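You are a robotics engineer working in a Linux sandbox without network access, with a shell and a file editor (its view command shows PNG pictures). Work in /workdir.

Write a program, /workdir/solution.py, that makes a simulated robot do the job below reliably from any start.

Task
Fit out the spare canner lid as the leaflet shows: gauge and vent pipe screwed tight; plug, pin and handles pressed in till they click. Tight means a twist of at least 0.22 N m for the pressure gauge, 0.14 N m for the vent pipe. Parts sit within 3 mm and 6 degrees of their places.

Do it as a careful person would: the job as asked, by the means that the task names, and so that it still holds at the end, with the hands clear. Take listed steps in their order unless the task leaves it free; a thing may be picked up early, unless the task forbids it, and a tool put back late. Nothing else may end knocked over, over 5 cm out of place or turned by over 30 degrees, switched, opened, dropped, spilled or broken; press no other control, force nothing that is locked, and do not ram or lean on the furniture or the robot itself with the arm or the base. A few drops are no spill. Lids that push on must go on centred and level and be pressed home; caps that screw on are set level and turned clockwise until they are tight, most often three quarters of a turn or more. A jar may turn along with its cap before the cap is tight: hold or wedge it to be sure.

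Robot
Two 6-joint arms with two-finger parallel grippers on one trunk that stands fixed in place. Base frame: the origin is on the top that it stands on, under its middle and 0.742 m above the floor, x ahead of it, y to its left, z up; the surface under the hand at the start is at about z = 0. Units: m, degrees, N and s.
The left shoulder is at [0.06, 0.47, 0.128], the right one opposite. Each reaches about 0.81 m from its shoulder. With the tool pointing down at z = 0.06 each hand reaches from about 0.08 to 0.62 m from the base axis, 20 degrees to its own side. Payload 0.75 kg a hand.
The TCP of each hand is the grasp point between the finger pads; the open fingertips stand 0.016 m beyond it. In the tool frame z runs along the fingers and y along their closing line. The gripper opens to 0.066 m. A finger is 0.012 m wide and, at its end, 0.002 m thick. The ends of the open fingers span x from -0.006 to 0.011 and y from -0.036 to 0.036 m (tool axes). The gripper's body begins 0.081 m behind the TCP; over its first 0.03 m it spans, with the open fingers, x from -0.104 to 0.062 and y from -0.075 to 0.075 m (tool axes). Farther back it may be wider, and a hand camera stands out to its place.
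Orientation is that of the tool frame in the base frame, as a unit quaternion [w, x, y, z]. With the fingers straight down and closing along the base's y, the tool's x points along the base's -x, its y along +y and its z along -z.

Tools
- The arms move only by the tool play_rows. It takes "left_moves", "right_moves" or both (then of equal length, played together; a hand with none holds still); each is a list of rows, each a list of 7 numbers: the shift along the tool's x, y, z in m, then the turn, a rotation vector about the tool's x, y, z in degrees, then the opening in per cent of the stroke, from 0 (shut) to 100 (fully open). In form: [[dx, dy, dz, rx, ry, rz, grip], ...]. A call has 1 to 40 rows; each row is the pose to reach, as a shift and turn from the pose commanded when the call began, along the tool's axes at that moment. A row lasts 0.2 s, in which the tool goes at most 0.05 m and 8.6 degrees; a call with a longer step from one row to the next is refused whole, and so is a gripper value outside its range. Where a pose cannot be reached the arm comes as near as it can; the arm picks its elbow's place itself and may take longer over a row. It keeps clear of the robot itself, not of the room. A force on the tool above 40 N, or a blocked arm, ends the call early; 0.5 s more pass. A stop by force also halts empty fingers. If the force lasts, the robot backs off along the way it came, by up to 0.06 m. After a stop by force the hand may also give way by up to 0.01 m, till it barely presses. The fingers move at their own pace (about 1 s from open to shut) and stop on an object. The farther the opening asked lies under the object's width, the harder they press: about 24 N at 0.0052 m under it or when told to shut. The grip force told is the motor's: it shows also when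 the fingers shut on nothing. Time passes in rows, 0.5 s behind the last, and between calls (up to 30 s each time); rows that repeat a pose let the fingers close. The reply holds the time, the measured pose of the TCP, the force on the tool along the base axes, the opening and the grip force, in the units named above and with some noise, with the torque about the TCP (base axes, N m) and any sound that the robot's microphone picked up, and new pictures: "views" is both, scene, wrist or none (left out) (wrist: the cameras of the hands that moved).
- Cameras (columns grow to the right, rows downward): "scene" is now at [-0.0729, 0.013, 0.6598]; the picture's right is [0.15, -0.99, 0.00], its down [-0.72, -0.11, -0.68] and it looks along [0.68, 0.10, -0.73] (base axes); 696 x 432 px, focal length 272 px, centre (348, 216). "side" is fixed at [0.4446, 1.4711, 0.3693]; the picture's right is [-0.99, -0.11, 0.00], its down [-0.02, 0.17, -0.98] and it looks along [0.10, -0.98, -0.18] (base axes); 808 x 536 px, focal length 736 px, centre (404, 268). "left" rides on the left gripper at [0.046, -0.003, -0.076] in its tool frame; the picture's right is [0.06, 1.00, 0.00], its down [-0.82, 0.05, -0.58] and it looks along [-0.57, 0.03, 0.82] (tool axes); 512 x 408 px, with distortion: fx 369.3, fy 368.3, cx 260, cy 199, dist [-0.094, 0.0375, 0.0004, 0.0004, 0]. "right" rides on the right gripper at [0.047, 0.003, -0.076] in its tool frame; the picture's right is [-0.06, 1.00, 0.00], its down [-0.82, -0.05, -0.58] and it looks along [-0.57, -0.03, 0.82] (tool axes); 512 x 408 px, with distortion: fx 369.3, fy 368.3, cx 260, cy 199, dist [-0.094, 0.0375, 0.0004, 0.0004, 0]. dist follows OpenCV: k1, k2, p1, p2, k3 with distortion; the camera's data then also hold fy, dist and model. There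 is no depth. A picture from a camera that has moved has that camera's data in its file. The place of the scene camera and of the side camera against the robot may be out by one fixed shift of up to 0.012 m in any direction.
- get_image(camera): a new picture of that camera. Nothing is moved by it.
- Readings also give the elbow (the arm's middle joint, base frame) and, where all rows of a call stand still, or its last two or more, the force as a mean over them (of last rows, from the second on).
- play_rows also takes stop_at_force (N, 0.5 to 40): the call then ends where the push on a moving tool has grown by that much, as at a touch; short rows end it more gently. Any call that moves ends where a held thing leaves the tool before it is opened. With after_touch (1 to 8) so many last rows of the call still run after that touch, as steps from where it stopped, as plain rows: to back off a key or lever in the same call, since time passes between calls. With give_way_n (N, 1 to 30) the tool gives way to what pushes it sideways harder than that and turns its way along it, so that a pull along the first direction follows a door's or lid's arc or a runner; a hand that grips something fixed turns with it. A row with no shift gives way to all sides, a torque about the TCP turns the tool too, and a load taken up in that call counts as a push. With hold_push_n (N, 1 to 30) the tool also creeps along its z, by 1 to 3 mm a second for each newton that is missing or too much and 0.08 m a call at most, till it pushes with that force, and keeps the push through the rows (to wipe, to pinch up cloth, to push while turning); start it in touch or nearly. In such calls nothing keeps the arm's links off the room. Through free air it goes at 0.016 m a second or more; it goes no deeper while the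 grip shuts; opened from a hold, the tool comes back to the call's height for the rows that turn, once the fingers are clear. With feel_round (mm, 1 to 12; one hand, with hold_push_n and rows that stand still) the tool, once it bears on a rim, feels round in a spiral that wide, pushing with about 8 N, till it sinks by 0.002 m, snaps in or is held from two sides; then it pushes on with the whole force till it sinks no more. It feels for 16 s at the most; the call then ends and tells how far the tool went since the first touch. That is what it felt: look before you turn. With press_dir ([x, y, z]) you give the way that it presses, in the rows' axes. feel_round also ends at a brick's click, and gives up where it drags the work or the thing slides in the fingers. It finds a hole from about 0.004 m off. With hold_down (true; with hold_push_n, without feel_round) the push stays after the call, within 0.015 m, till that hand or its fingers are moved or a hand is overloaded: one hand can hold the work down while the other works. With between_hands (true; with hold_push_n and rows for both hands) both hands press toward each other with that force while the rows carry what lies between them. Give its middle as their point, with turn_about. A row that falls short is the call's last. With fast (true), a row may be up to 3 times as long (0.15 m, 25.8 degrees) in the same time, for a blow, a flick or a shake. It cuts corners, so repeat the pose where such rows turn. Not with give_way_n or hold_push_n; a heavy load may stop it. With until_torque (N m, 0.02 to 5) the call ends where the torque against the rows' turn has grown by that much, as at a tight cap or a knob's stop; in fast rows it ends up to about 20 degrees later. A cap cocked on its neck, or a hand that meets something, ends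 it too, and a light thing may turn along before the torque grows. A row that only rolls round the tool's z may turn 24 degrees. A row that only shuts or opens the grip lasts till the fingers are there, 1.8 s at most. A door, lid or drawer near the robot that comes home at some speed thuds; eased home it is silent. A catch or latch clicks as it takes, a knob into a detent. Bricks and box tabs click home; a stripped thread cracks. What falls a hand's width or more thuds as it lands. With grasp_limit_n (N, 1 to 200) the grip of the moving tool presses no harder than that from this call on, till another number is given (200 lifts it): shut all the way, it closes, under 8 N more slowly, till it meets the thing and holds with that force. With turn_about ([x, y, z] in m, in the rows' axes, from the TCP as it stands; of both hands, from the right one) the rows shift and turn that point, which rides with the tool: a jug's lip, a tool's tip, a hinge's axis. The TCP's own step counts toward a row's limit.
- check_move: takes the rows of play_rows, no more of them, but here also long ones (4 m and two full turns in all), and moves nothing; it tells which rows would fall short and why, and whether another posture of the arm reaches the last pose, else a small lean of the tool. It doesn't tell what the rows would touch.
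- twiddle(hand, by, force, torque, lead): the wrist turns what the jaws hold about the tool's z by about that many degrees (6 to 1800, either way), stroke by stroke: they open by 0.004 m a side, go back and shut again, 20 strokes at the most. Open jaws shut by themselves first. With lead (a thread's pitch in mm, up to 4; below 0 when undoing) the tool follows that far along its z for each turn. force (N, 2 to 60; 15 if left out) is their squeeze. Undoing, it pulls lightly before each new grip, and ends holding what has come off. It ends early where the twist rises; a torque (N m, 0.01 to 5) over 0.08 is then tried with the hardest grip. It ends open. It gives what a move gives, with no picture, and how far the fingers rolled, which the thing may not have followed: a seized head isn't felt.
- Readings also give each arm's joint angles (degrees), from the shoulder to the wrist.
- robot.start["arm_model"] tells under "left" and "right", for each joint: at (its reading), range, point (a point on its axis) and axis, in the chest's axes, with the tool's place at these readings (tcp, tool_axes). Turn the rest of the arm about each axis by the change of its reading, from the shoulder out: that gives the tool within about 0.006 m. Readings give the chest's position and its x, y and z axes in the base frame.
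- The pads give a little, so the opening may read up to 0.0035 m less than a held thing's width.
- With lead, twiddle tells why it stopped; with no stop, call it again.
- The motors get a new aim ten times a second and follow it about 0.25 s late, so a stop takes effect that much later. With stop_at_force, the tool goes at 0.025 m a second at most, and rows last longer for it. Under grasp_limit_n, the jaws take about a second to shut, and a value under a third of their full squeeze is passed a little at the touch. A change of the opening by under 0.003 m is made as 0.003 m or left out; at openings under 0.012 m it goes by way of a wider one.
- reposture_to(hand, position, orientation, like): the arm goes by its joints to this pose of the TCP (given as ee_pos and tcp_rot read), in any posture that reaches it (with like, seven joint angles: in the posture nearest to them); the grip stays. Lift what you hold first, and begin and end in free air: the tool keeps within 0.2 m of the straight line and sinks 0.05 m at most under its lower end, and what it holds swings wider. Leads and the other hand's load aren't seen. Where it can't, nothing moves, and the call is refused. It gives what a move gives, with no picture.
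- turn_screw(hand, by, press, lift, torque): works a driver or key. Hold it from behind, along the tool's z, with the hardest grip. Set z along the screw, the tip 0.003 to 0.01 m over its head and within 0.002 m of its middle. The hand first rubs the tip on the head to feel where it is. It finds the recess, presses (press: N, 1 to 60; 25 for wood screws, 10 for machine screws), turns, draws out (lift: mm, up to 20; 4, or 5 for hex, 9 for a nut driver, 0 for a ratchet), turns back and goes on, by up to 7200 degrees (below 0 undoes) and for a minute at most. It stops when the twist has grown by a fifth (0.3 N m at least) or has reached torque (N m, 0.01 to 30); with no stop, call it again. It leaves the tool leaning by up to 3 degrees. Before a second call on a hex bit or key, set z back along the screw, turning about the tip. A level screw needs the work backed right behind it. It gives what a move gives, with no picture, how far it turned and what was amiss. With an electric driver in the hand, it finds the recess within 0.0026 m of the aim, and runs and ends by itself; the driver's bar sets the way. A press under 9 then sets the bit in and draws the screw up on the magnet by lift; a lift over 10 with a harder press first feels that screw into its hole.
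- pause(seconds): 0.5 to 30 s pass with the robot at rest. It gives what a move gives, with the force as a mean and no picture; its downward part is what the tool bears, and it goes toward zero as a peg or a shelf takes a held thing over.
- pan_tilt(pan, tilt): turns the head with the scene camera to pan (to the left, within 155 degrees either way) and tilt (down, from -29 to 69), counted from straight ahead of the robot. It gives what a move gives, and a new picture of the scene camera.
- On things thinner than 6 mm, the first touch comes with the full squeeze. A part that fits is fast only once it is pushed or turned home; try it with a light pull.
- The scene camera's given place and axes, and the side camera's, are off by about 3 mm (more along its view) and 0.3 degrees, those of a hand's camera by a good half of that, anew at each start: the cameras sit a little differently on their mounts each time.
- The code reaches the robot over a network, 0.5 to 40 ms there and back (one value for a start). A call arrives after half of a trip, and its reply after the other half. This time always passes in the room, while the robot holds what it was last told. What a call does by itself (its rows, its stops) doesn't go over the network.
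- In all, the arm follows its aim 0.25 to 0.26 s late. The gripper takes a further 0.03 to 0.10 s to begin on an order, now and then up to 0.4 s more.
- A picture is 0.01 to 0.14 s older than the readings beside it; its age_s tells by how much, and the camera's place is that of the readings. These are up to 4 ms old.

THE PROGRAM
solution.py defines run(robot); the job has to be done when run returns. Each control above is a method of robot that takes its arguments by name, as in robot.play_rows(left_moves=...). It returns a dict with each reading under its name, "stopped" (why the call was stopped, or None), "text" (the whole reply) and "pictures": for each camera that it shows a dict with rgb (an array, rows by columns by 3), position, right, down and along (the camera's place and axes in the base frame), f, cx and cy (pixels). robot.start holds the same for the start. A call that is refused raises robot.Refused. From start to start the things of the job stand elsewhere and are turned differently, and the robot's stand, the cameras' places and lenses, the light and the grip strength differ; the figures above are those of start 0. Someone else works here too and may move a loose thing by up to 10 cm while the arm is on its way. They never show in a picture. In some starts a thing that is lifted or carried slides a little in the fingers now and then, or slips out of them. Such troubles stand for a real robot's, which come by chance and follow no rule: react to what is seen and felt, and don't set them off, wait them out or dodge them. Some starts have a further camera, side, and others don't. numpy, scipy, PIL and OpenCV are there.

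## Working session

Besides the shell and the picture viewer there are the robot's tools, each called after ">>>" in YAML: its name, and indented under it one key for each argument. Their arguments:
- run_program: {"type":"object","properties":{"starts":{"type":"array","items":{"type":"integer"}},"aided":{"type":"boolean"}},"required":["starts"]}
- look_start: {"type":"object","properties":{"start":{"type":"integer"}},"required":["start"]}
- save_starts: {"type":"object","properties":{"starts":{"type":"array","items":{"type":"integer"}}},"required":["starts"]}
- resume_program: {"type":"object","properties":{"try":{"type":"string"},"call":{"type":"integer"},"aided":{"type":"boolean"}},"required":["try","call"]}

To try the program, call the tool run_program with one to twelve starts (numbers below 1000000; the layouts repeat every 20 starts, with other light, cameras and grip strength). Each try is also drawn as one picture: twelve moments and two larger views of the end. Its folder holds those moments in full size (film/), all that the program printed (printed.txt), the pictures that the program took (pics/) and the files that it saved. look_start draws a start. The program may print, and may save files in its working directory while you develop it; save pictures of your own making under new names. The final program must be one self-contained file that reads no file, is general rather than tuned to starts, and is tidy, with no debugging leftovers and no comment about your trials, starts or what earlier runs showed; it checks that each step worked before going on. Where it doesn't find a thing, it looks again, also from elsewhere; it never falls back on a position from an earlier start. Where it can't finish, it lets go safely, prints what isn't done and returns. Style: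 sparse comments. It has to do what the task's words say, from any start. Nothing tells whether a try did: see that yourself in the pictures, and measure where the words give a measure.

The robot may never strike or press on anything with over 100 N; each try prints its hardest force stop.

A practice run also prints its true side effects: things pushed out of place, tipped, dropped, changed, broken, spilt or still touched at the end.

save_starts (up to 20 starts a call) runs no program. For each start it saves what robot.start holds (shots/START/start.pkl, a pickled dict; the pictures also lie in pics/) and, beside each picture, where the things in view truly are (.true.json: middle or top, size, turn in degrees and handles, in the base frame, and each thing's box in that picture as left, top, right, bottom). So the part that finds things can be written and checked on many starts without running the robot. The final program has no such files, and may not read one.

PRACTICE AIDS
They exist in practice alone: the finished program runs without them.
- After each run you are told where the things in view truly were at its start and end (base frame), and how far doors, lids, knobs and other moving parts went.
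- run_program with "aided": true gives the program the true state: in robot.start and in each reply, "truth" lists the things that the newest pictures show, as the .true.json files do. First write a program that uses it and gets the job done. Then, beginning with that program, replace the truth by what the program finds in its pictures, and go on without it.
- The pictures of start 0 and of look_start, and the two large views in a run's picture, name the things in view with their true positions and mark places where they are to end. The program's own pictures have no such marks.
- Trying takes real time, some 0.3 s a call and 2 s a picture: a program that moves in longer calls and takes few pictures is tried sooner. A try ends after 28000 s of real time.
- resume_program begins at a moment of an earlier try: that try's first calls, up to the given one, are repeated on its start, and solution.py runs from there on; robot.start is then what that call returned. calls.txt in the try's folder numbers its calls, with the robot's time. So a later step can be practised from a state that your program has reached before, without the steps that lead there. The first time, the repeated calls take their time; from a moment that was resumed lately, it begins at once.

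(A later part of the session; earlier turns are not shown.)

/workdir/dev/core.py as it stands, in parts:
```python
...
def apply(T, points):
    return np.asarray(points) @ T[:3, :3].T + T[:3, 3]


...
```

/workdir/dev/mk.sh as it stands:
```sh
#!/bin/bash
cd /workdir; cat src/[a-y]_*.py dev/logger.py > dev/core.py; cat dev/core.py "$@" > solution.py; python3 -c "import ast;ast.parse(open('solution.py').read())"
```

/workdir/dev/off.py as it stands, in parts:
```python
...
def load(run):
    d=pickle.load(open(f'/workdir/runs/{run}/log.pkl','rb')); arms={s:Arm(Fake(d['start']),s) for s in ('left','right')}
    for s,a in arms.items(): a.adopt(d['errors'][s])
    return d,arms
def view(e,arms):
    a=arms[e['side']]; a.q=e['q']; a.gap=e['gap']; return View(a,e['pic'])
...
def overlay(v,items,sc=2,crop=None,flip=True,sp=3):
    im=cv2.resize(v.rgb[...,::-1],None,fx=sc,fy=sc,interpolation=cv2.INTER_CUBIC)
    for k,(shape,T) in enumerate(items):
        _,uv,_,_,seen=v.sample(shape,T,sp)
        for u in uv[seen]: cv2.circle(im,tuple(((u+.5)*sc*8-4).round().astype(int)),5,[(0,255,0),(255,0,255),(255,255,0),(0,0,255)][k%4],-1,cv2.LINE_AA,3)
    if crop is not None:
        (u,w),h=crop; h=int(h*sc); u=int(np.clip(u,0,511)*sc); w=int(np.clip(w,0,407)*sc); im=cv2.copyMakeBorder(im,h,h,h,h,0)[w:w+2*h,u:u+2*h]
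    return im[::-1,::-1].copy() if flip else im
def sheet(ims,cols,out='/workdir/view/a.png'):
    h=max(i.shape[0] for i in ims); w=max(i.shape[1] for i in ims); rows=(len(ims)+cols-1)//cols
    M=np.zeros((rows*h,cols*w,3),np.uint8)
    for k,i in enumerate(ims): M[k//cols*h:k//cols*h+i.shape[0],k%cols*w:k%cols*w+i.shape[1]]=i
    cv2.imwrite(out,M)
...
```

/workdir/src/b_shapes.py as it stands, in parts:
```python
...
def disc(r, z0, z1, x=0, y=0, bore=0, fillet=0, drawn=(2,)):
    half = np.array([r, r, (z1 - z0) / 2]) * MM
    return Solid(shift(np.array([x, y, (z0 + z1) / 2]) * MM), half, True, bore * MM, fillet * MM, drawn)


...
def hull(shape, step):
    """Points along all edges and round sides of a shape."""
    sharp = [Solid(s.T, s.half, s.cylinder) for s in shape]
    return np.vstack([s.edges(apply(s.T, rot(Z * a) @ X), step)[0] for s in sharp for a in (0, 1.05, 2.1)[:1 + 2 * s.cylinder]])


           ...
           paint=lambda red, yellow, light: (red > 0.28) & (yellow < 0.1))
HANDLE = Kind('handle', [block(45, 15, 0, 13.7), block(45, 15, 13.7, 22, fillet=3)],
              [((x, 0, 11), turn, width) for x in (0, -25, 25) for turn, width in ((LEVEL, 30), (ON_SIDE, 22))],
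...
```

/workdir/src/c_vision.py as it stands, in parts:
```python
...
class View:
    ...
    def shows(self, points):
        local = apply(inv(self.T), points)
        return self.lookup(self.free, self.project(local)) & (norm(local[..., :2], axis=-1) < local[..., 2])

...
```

View /workdir/view/a.png

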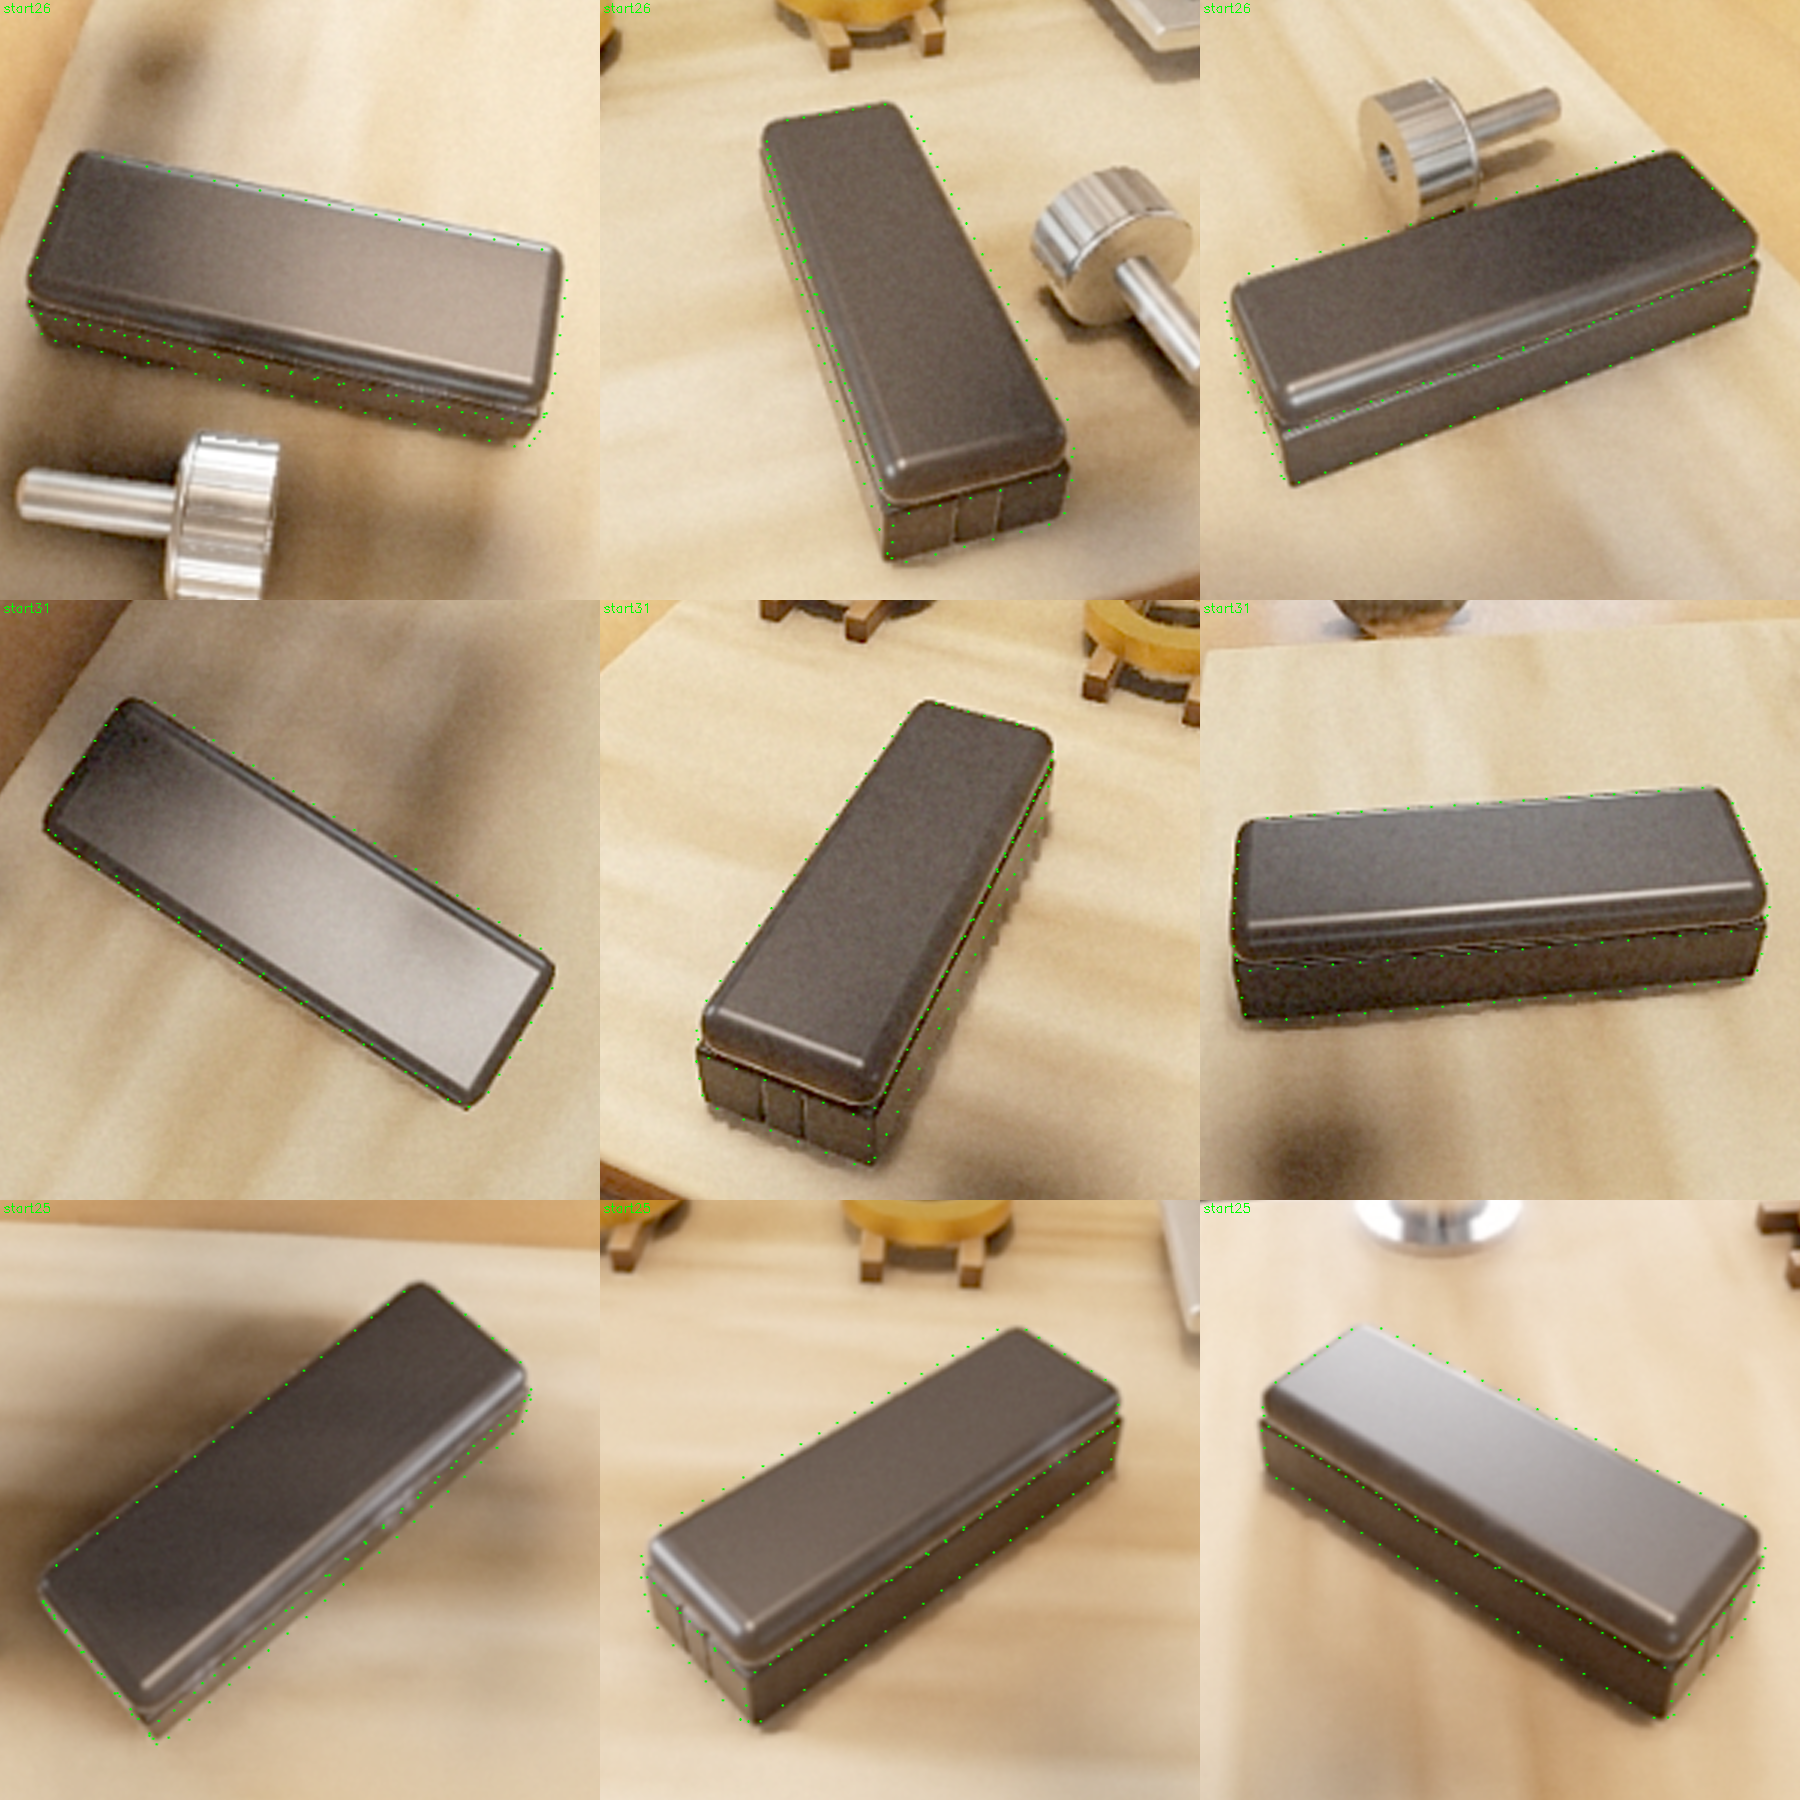

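```bash
cd /workdir; sed -i 's/\[block(45, 15, 0, 13.7), block(45, 15, 13.7, 22, fillet=3)\]/[block(45, 14.6, 0, 13.3), block(45, 15, 11.8, 22, fillet=3)]/' src/b_shapes.py; for r in 020 026 029; do echo "== $r"; grep -v 'aim-q' runs/${r}_start4/printed.txt | cut -c1-170 | head -70; done
```

```text
== 020
326|63 gauge 0.67 [0.0 -0.4 -0.7 -0.1 -0.3 54.7] true-est (0.22 -0.53 0.31) tilt 0/0.4 yaw -126.0
326|64 vent pipe plan 4.40 (0, 75, 6, 0)
329|72 pre 0.59 0.60 [-0.0 0.0 -0.5 0.3 -0.6 0.0] [-0.1 0.0 -0.5 0.2 -0.6 0.0]
338|80 grip True [-0.2 -0.2 0.1 -0.5 -0.2 0.5] [0.2 -1.5 0.1 -0.0 -0.0 0.1] 25.70 27.00 32.30
340|84 held 0.36 215 [-0.1 -0.5 0.5 0.1 -1.1 -0.4] 25.70 true-est (0.35 1.82 0.65) tilt 110/110.5 yaw -38.0
343|98 held 0.42 216 [-0.2 -0.3 0.1 0.0 -2.7 -0.3] 25.70 true-est (1.65 0.88 -0.91) tilt 0/2.7 yaw 141.0
343|98 lid 0.50 366 (0.67 0.24 0.05)
355|112 settled True [-0.1 0.1 11.3 0.4 0.2 -0.0]
355|112 MARK vent hover
357|120 peek true-est (2.00 0.00 11.80) tilt 2/0.0 yaw 142.0
358|121   to 8.3 [0.1 -1.6 10.9 -0.4 -0.2 0.2]
359|124   to 5.3 [-0.2 -1.9 10.9 -0.7 0.1 0.1]
360|126   to 2.3 [-0.4 -2.0 10.9 -0.8 0.3 0.3]
361|129   to 0.0 [-0.6 -2.3 10.8 -0.9 0.8 0.1]
363|134 peek true-est (3.00 -1.00 9.80) tilt 2/0.0 yaw 142.0
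363|134 MARK vent down
367|144 after 0.25 [0.2 0.4 0.3 -0.3 -0.5 0.0] true-est (38.00 19.00 -14.20) tilt 119/0.0 yaw 101.0
369|148 peek true-est (38.00 19.00 -14.20) tilt 119/0.0 yaw 101.0
370|153 MARK vent stands
== 026
451|14 MARK vent tight
451|15 weight plan -0.16 (0, 0, 9, 0)
454|19 pre 0.66 0.67 [0.1 0.1 0.6 0.3 0.2 0.0] [0.1 0.0 0.6 0.3 0.2 0.0]
463|27 grip True [0.0 -0.6 -0.2 0.1 -0.0 0.1] [-0.3 -0.5 -0.4 0.1 -0.0 0.1] 24.90 26.00 32.50
465|30 held 0.61 230 [0.9 -0.0 -1.4 0.1 -2.2 0.0] 24.90 true-est (1.17 -2.03 -3.25) tilt 0/2.5 yaw -94.0
467|35 held 0.61 229 [0.0 -0.0 -0.1 -0.1 0.2 -0.0] 24.90 true-est (-0.06 -1.05 -3.10) tilt 3/0.6 yaw -106.0
467|35 lid 0.48 158 (-0.20 0.66 0.54)
474|41 settled True [-0.2 0.0 28.0 -0.3 0.2 -0.1]
475|43   to 22.0 [0.3 0.3 22.9 0.2 0.0 0.1]
476|45   to 16.0 [0.3 0.5 18.5 0.4 -0.1 0.1]
477|48   to 10.0 [-0.1 0.2 13.7 0.2 -0.1 0.2]
478|51   to 4.0 [0.1 0.0 7.5 0.4 -0.2 0.2]
479|53   to 0.0 [0.1 0.1 6.7 0.4 -0.2 0.3]
480|86 felt 16.80
   >> ["left joints allow a turn about the tool's z of: [170.0, -180.0]", 'the left tool went since the first touch: [-0.0006, 0.0027, -0.0009]']
480|86 [0.4 -2.5 6.0 1.2 -1.3 -1.9]
483|95 after 0.38 [-0.7 0.9 -0.1 1.4 1.0 -0.0] true-est (0.00 3.00 6.60) tilt 5/0.0 yaw -122.0
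483|95 MARK part3
483|97 ring plan 0.42 (0, 0, 6, 0)
486|104 pre 0.67 0.68 [0.4 0.4 1.0 1.7 -1.9 0.0] [0.4 0.4 1.0 1.8 -2.2 0.0]
494|112 grip True [0.3 0.0 -0.5 -0.1 0.2 -0.0] [0.8 0.6 -0.2 -0.2 0.3 0.1] 43.60 45.00 32.50
496|116 held 0.74 378 [-0.2 0.2 0.4 1.0 -2.3 -0.0] 43.60 true-est (0.50 -0.45 -1.55) tilt 0/1.0 yaw -90.0
498|121 held 0.69 379 [0.0 -0.1 0.1 -0.3 -0.3 -0.0] 43.60 true-est (0.12 -0.53 -1.01) tilt 0/0.8 yaw -142.0
498|121 lid 0.25 166 (-0.08 0.88 2.07)
505|131 settled True [-0.0 0.0 47.8 0.4 -0.2 0.1]
506|133   to 41.8 [-1.0 -0.8 42.9 -0.0 0.3 -0.4]
507|136   to 35.8 [-0.7 -1.7 37.2 -0.4 0.4 -0.5]
508|139   to 29.8 [-1.0 -1.8 32.2 -0.4 0.4 -0.6]
509|141   to 23.8 [-1.2 -2.0 28.7 -0.6 0.4 -0.6]
510|143   to 17.8 [-1.7 -2.8 27.7 -1.0 1.0 -0.6]
511|146   to 11.8 [-1.1 -1.6 22.3 -0.9 1.0 -0.6]
512|149   to 5.8 [-0.9 -1.2 20.6 -0.9 1.0 -0.2]
513|152   to 0.0 [-0.9 -1.3 20.3 -0.9 1.0 -0.2]
514|191 felt 16.70
   >> ["left joints allow a turn about the tool's z of: [170.0, -170.0]", 'the left tool went since the first touch: [-0.0001, 0.0015, -0.0001]']
514|191 [0.6 -0.2 20.1 0.3 1.3 -2.3]
Traceback (most recent call last):
  File "solution.py", line 1168, in run
    try: run2(robot,job)
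         ~~~~^^^^^^^^^^^
  File "solution.py", line 1176, in run2
    letgo(job,p); p.T=p.seat; mark(job,'part%d'%k)
    ~~~~~^^^^^^^
  File "solution.py", line 1159, in letgo
    a=job.arms[p.side]; p.T=a.tool()@p.in_hand; a.fingers(p.opening,rows=2); rd(a,'open'); a.slide(a.tool()@shift(-Z*.05),step=.005); v=a.look(); note_view('after',v)
                                                ~~~~~~~~~^^^^^^^^^^^^^^^^^^
  File "solution.py", line 741, in fingers
    self.play([self.aim] * rows, grasp_limit_n=force)
    ~~~~~~~~~^^^^^^^^^^^^^^^^^^^^^^^^^^^^^^^^^^^^^^^^
  File "solution.py", line 652, in play
    raise Trouble('the arm fell short')
<run_path>.Trouble: the arm fell short
== 029
492|61 [0.0 0.1 -0.0 0.4 0.0 0.0]
495|65 after 0.86 [-0.2 0.1 -0.5 0.2 0.4 0.0] true-est (0.00 0.00 0.10) tilt 0/0.0 yaw -112.0
495|65 MARK plug done
501|76 0.89 true-est (-0.26 0.22 -0.29) tilt 90/90.3 yaw -14.0
501|78 pin plan 3.35 (0, -40, 4, 0)
505|91 pre 0.81 0.88 [-0.5 -0.3 -0.1 -0.4 1.6 0.0] [-0.1 -0.1 -0.1 -0.2 0.9 -0.0]
511|96 grip True [-0.1 -0.0 -0.4 -0.3 0.3 -0.2] [-0.2 0.4 -0.5 -0.4 0.3 0.3] 13.40 15.00 32.70
513|100 held 0.84 30 [0.5 -0.1 -0.5 -0.2 -1.2 -0.2] 13.40 true-est (0.39 -0.59 -1.47) tilt 90/90.6 yaw -15.0
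516|114 held 0.83 30 [-0.0 -0.0 -0.0 -0.4 0.2 -0.4] 13.40 true-est (-0.27 -0.00 -0.29) tilt 1/0.9 yaw 167.0
516|114 lid 0.57 305 (-0.02 0.48 -0.21)
519|117 settled True [-0.2 0.0 10.0 0.4 -0.3 0.0]
519|117 MARK hover7
520|119   to 7.0 [-0.3 0.6 7.3 0.1 -0.1 -0.2]
521|120   to 4.0 [0.0 0.6 5.0 0.0 -0.1 -0.2]
522|122   to 1.0 [0.2 0.1 1.4 -0.0 0.0 -0.2]
523|124   to 0.0 [0.2 0.1 1.2 -0.0 0.0 -0.2]
523|124 MARK down7
527|131 after 0.91 [-0.1 0.1 1.0 -0.3 0.5 -0.0] true-est (0.00 0.00 1.10) tilt 0/0.0 yaw 167.0
527|131 0.12
   >> ["right joints allow a turn about the tool's z of: [160.0, -180.0]"]
538|144 [1.2 0.3 -1.1 0.2 -1.1 -0.0]
539|146   SOUND heard snap
   >> ["right joints allow a turn about the tool's z of: [160.0, -180.0]", 'heard: snap']
539|146 [1.9 0.1 -2.8 0.5 -2.3 0.1]
540|148 [1.9 0.0 -2.9 0.3 -1.6 0.1]
543|152 after 0.90 [-0.2 0.2 0.1 -0.5 0.2 0.0] true-est (0.00 0.00 0.10) tilt 0/0.0 yaw 168.0
543|152 MARK done7
549|166 0.84 true-est (1.56 -0.30 0.94) tilt 0/0.4 yaw -40.0
549|166 handle plan 0.23 (0, 0, 6, 0)
552|174 pre 0.90 0.73 [-0.4 0.5 0.1 4.5 -0.3 -0.1] [-0.4 -0.3 0.3 0.2 0.0 -0.0]
559|181 grip True [0.5 0.1 0.1 -0.0 0.1 -0.0] [0.8 0.1 0.6 0.0 0.3 -0.3] 29.00 30.00 31.50
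561|185 held 0.95 177 [-2.3 0.1 -0.9 0.4 -0.5 0.3] 29.00 true-est (-0.44 -0.73 0.25) tilt 0/0.7 yaw -40.0
563|191 held 0.95 178 [-0.5 -0.1 -0.4 -0.0 1.0 -0.1] 29.00 true-est (-1.58 0.47 0.18) tilt 1/1.5 yaw -90.0
563|191 lid 0.30 10 (-0.04 -0.00 -0.00)
565|194 settled True [-0.1 0.2 14.9 -0.1 -0.1 -0.2]
565|194 MARK hover9
566|195   to 11.9 [0.4 0.8 12.3 -0.0 -0.2 0.3]
567|196   to 8.9 [0.3 0.4 8.2 0.1 -0.2 0.2]
568|197   to 5.9 [0.2 0.7 5.9 0.1 -0.1 0.1]
569|199   to 2.9 [0.5 0.8 2.9 0.1 -0.1 0.2]
570|201   to 0.0 [0.9 0.7 1.0 0.0 -0.3 0.2]
570|201 MARK down9
   >> ["right joints allow a turn about the tool's z of: [120.0, -220.0]"]
571|204 [1.4 0.8 0.6 0.3 -0.5 0.2]
572|206   SOUND heard snap
   >> ["right joints allow a turn about the tool's z of: [120.0, -220.0]", 'heard: snap']
572|206 [1.1 0.8 -0.4 0.5 -0.3 0.1]
573|208 [-0.6 0.5 -0.2 0.2 0.3 0.1]
576|212 after 0.89 [-2.6 1.9 1.3 5.9 1.1 -0.1] true-est (-2.00 0.40 -0.20) tilt 0/0.0 yaw -90.0
576|212 MARK done9
583|229 0.71 true-est (0.17 -0.68 0.59) tilt 0/2.6 yaw 71.0
583|229 handle plan 0.30 (0, 0, 6, 180)
586|237 pre 0.86 0.68 [-2.0 -1.7 -2.6 -6.3 0.9 -0.0] [-1.1 -0.4 -1.6 -1.6 0.6 -0.1]
597|257 grip False [0.5 -0.5 -0.8 -0.2 0.2 0.2] [-0.2 -5.9 -0.6 0.7 -0.2 0.1] 29.30 30.00 32.40
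599|261 held 0.64 241 [1.4 0.5 -1.0 2.1 -3.1 -0.0] 29.30 true-est (-0.35 0.08 2.31) tilt 1/4.7 yaw 71.0
601|267 held 0.73 247 [0.4 0.3 -0.5 5.5 0.1 0.0] 29.30 true-est (0.60 0.68 1.95) tilt 4/5.4 yaw 90.0
601|267 lid 0.00 0 (0.00 0.00 0.00)
604|271 settled True [0.1 -0.1 14.1 -0.2 -0.2 -0.1]
604|271 MARK hover8
605|272   to 11.1 [-0.4 1.1 12.1 0.2 0.1 0.0]
606|273   to 8.1 [-0.6 1.4 8.8 0.1 0.0 -0.1]
607|275   to 5.1 [-0.6 1.6 5.5 0.1 0.0 -0.1]
608|277   to 2.1 [-0.6 1.5 2.7 -0.0 0.0 -0.2]
609|279   to 0.0 [-0.5 1.2 1.2 0.1 0.1 -0.2]
609|279 MARK down8
   >> ["left joints allow a turn about the tool's z of: [230.0, -120.0]"]
610|281 [-0.6 1.1 -0.1 0.2 0.3 0.1]
   >> ["left joints allow a turn about the tool's z of: [230.0, -120.0]"]
611|284 [-0.8 1.1 -1.2 0.8 0.6 0.2]
612|286 [-0.5 1.3 -0.1 0.4 0.3 0.3]
```

```bash
cd /workdir; dev/mk.sh; cd dev; cat > d8.py <<'E'
from off import *
ims=[]
for run,side in (('031_start21','right'),('031_start23','left'),('031_start25','right'),('032_start36','left')):
    d,arms=load(run); a=arms[side]; es=[e for e in d['log'] if e['tag'] in('survey','close') and e['side']==side]
    vs=sorted((view(e,arms) for e in es),key=lambda v:-v.shows(apply(a.base,hull([disc(80,-128,-60)],.01))).mean())[:2]
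    for v in vs:
        v.rgb=(255*(v.rgb/255.)**.5).astype(np.uint8)
        ims.append(overlay(v,[([disc(105,-128,-112),disc(62,-112,-60),disc(50,-60,10)],a.base)],1.2,sp=4))
sheet(ims,3)
E
python3 d8.py
```

```text
(no output)
```

View /workdir/view/a.png

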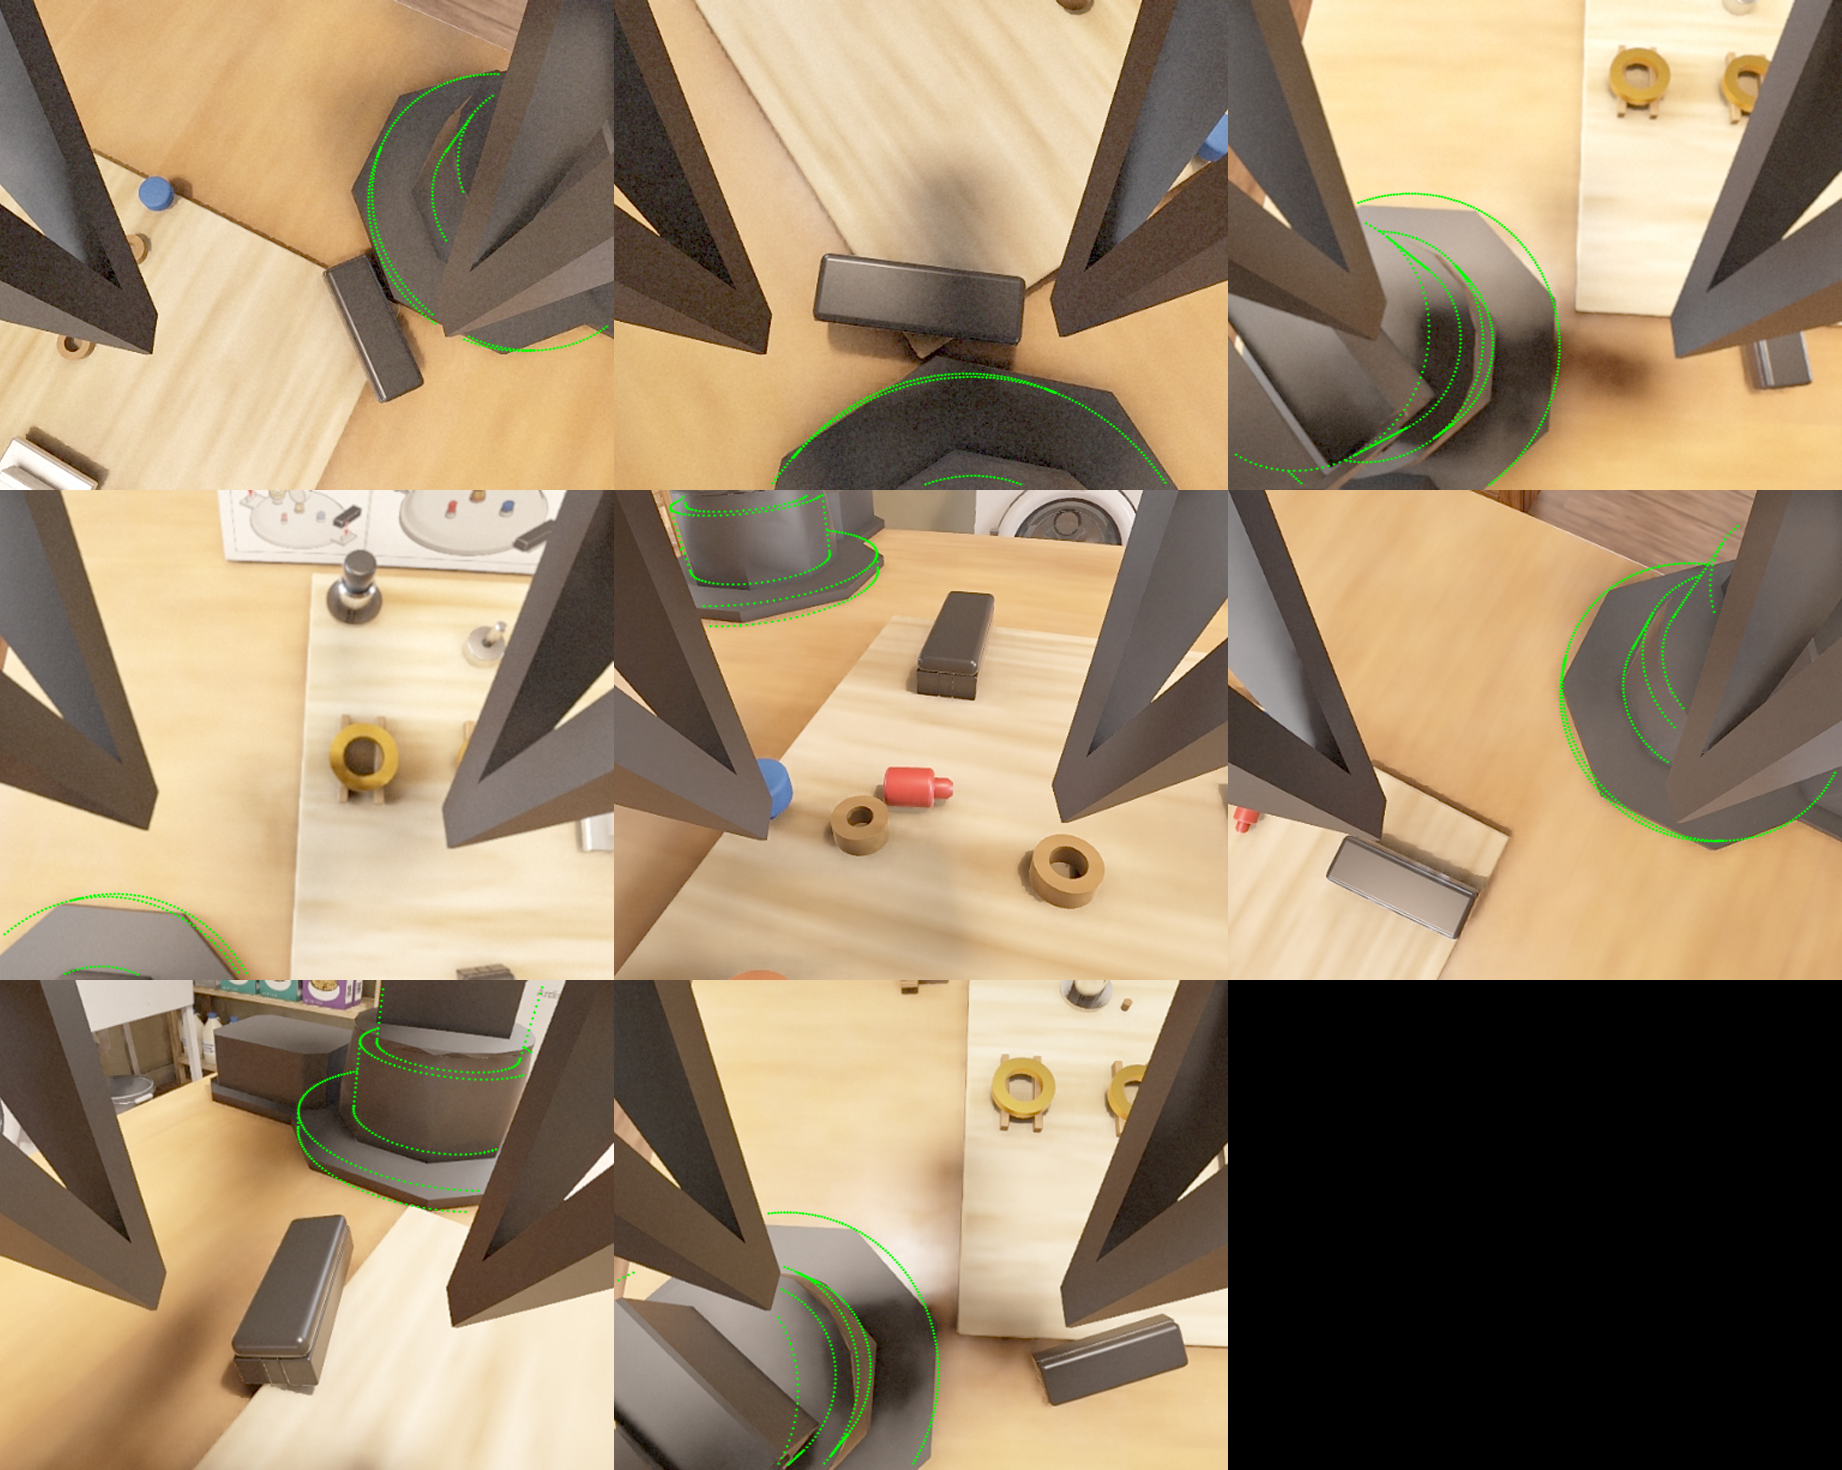

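```bash
cd /workdir; cut -c1-150 runs/018_start4/printed.txt | head -24; echo; grep -v aim-q runs/023_start4/printed.txt | cut -c1-130 | head -48; ls runs/018_start4; sed -n 1,3p runs/018_start4/calls.txt
```

```text
302|60 56.68 lead 0.56 Mz 0.11 gap 21.30 {'pressure gauge': (-100.0, [0.295, -0.006, 0.099]), 'spare canner lid': (-90.0, [0.295, -0.006, 0.042])} []
303|62 58.21 lead 0.52 Mz 0.12 gap 21.30  []
304|64 59.62 lead 0.61 Mz 0.09 gap 21.30  []
305|66 61.16 lead 0.57 Mz 0.10 gap 21.30 {'pressure gauge': (-104.0, [0.295, -0.006, 0.099]), 'spare canner lid': (-90.0, [0.295, -0.006, 0.042])} []
306|68 62.59 lead 0.65 Mz 0.05 gap 21.30  []
307|70 63.96 lead 0.77 Mz 0.07 gap 21.30  []
308|73 65.61 lead 0.62 Mz 0.12 gap 21.30 {'pressure gauge': (-109.0, [0.295, -0.006, 0.099]), 'spare canner lid': (-90.0, [0.295, -0.006, 0.042])} []
309|75 67.20 lead 0.54 Mz 0.10 gap 21.30  []
310|77 68.56 lead 0.68 Mz 0.10 gap 21.30  []
311|80 69.98 lead 0.75 Mz 0.09 gap 21.30 {'pressure gauge': (-113.0, [0.295, -0.006, 0.099]), 'spare canner lid': (-90.0, [0.295, -0.006, 0.042])} []
312|82 71.35 lead 0.89 Mz 0.10 gap 21.30  []
313|85 73.28 lead 0.45 Mz 0.15 gap 21.30  []
314|87 74.26 lead 0.98 Mz 0.19 gap 21.30 {'pressure gauge': (-117.0, [0.295, -0.006, 0.099]), 'spare canner lid': (-90.0, [0.295, -0.006, 0.042])} []
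315|89 75.82 lead 0.91 Mz 0.26 gap 21.30  []
316|91 77.10 lead 1.13 Mz 0.37 gap 21.30  []
317|94 78.46 lead 1.27 Mz 0.41 gap 21.30 {'pressure gauge': (-121.0, [0.295, -0.006, 0.099]), 'spare canner lid': (-90.0, [0.295, -0.006, 0.042])} []
318|95 80.12 lead 1.11 Mz 0.48 gap 21.30  []
319|97 81.10 lead 1.63 Mz 0.53 gap 21.30  []
320|100 82.52 lead 1.72 Mz 0.58 gap 21.30 {'pressure gauge': (-124.0, [0.295, -0.006, 0.099]), 'spare canner lid': (-90.0, [0.295, -0.006, 0.042])} []
321|102 84.13 lead 1.60 Mz 0.62 gap 21.30  []
322|104 85.35 lead 1.88 Mz 0.72 gap 21.30  []
323|107 86.87 lead 1.86 Mz 0.76 gap 21.30 {'pressure gauge': (-128.0, [0.295, -0.005, 0.099]), 'spare canner lid': (-90.0, [0.295, -0.005, 0.042])} []
324|109 88.43 lead 1.81 Mz 0.83 gap 21.60  []
325|111 90.00 lead 1.74 Mz 0.84 gap 21.80  []

412|132 window -20 72
421|150 0 90.89 [-0.7 -0.0 18.8 -162.7 -76.3 -0.2] 0.10 24.20
428|168 1 181.87 [-0.1 0.7 19.7 -162.9 -76.4 -0.1] 0.13 24.40
435|185 2 272.86 [-0.0 0.3 19.8 163.0 76.4 -0.3] 0.07 24.40
440|203 3 363.51 [-0.3 -0.0 19.6 -162.6 -76.8 0.1] 0.10 24.40
444|218 4 454.86 [0.1 0.1 19.4 -162.7 -76.3 0.3] 0.07 24.40
448|235   STOPPED stopped in row 11 (left hand): the torque grew by the amount asked; the commanded pose is now the measured one
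448|235 5 518.61 [-0.3 -1.6 19.2 -140.0 -113.1 0.7] -0.27 24.60
448|235 MARK stop
449|238 0.14 lead 2.36 M 0.34 true-est (0.00 0.00 -0.30) tilt 0/0.0 yaw 146.0
450|241 1.39 lead 3.10 M 0.76 
451|243 3.84 lead 2.65 M 0.48 
452|246 5.13 lead 3.36 M 0.61 true-est (0.00 0.00 -0.30) tilt 0/0.0 yaw 145.0
453|249 7.69 lead 2.81 M 0.57 
454|251 9.62 lead 2.87 M 0.55 
455|254 11.73 lead 2.76 M 0.52 true-est (0.00 0.00 -0.30) tilt 0/0.0 yaw 145.0
456|256 14.05 lead 2.45 M 0.51 
457|259 15.85 lead 2.64 M 0.45 
458|262 18.30 lead 2.19 M 0.41 true-est (0.00 0.00 -0.30) tilt 0/0.0 yaw 145.0
459|264 19.92 lead 2.57 M 0.37 
460|266 21.99 lead 2.50 M 0.37 
461|269 24.34 lead 2.15 M 0.34 true-est (0.00 0.00 -0.30) tilt 0/0.0 yaw 145.0
462|271 26.37 lead 2.12 M 0.29 
463|274 28.46 lead 2.03 M 0.29 
464|277 30.34 lead 2.15 M 0.30 true-est (0.00 0.00 -0.30) tilt 0/0.0 yaw 145.0
465|279 32.01 lead 2.48 M 0.29 
466|281 33.09 lead 3.40 M 0.70 
467|284 34.99 lead 3.50 M 0.87 true-est (0.00 0.00 -0.30) tilt 0/0.0 yaw 145.0
468|287 36.87 lead 3.62 M 0.91 
469|289 39.43 lead 3.06 M 0.81 
470|293 41.98 lead 2.51 M 0.55 true-est (0.00 0.00 -0.30) tilt 0/0.0 yaw 145.0
471|296 44.38 lead 2.11 M 0.19 
472|298 45.09 lead 3.40 M 0.69 
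473|301 48.22 lead 2.27 M 0.37 true-est (0.00 0.00 -0.30) tilt 0/0.0 yaw 145.0
474|304 49.71 lead 2.78 M 0.47 
475|306 51.65 lead 2.84 M 0.65 
476|309 53.55 lead 2.94 M 0.57 true-est (0.00 0.00 -0.30) tilt 0/0.0 yaw 145.0
477|311 55.37 lead 3.12 M 0.55 
478|314 57.66 lead 2.83 M 0.48 
calls.txt
film
film.png
pics
printed.txt
solution.py
1 4.8 s play_rows
2 7.7 s play_rows
3 12.2 s play_rows
```

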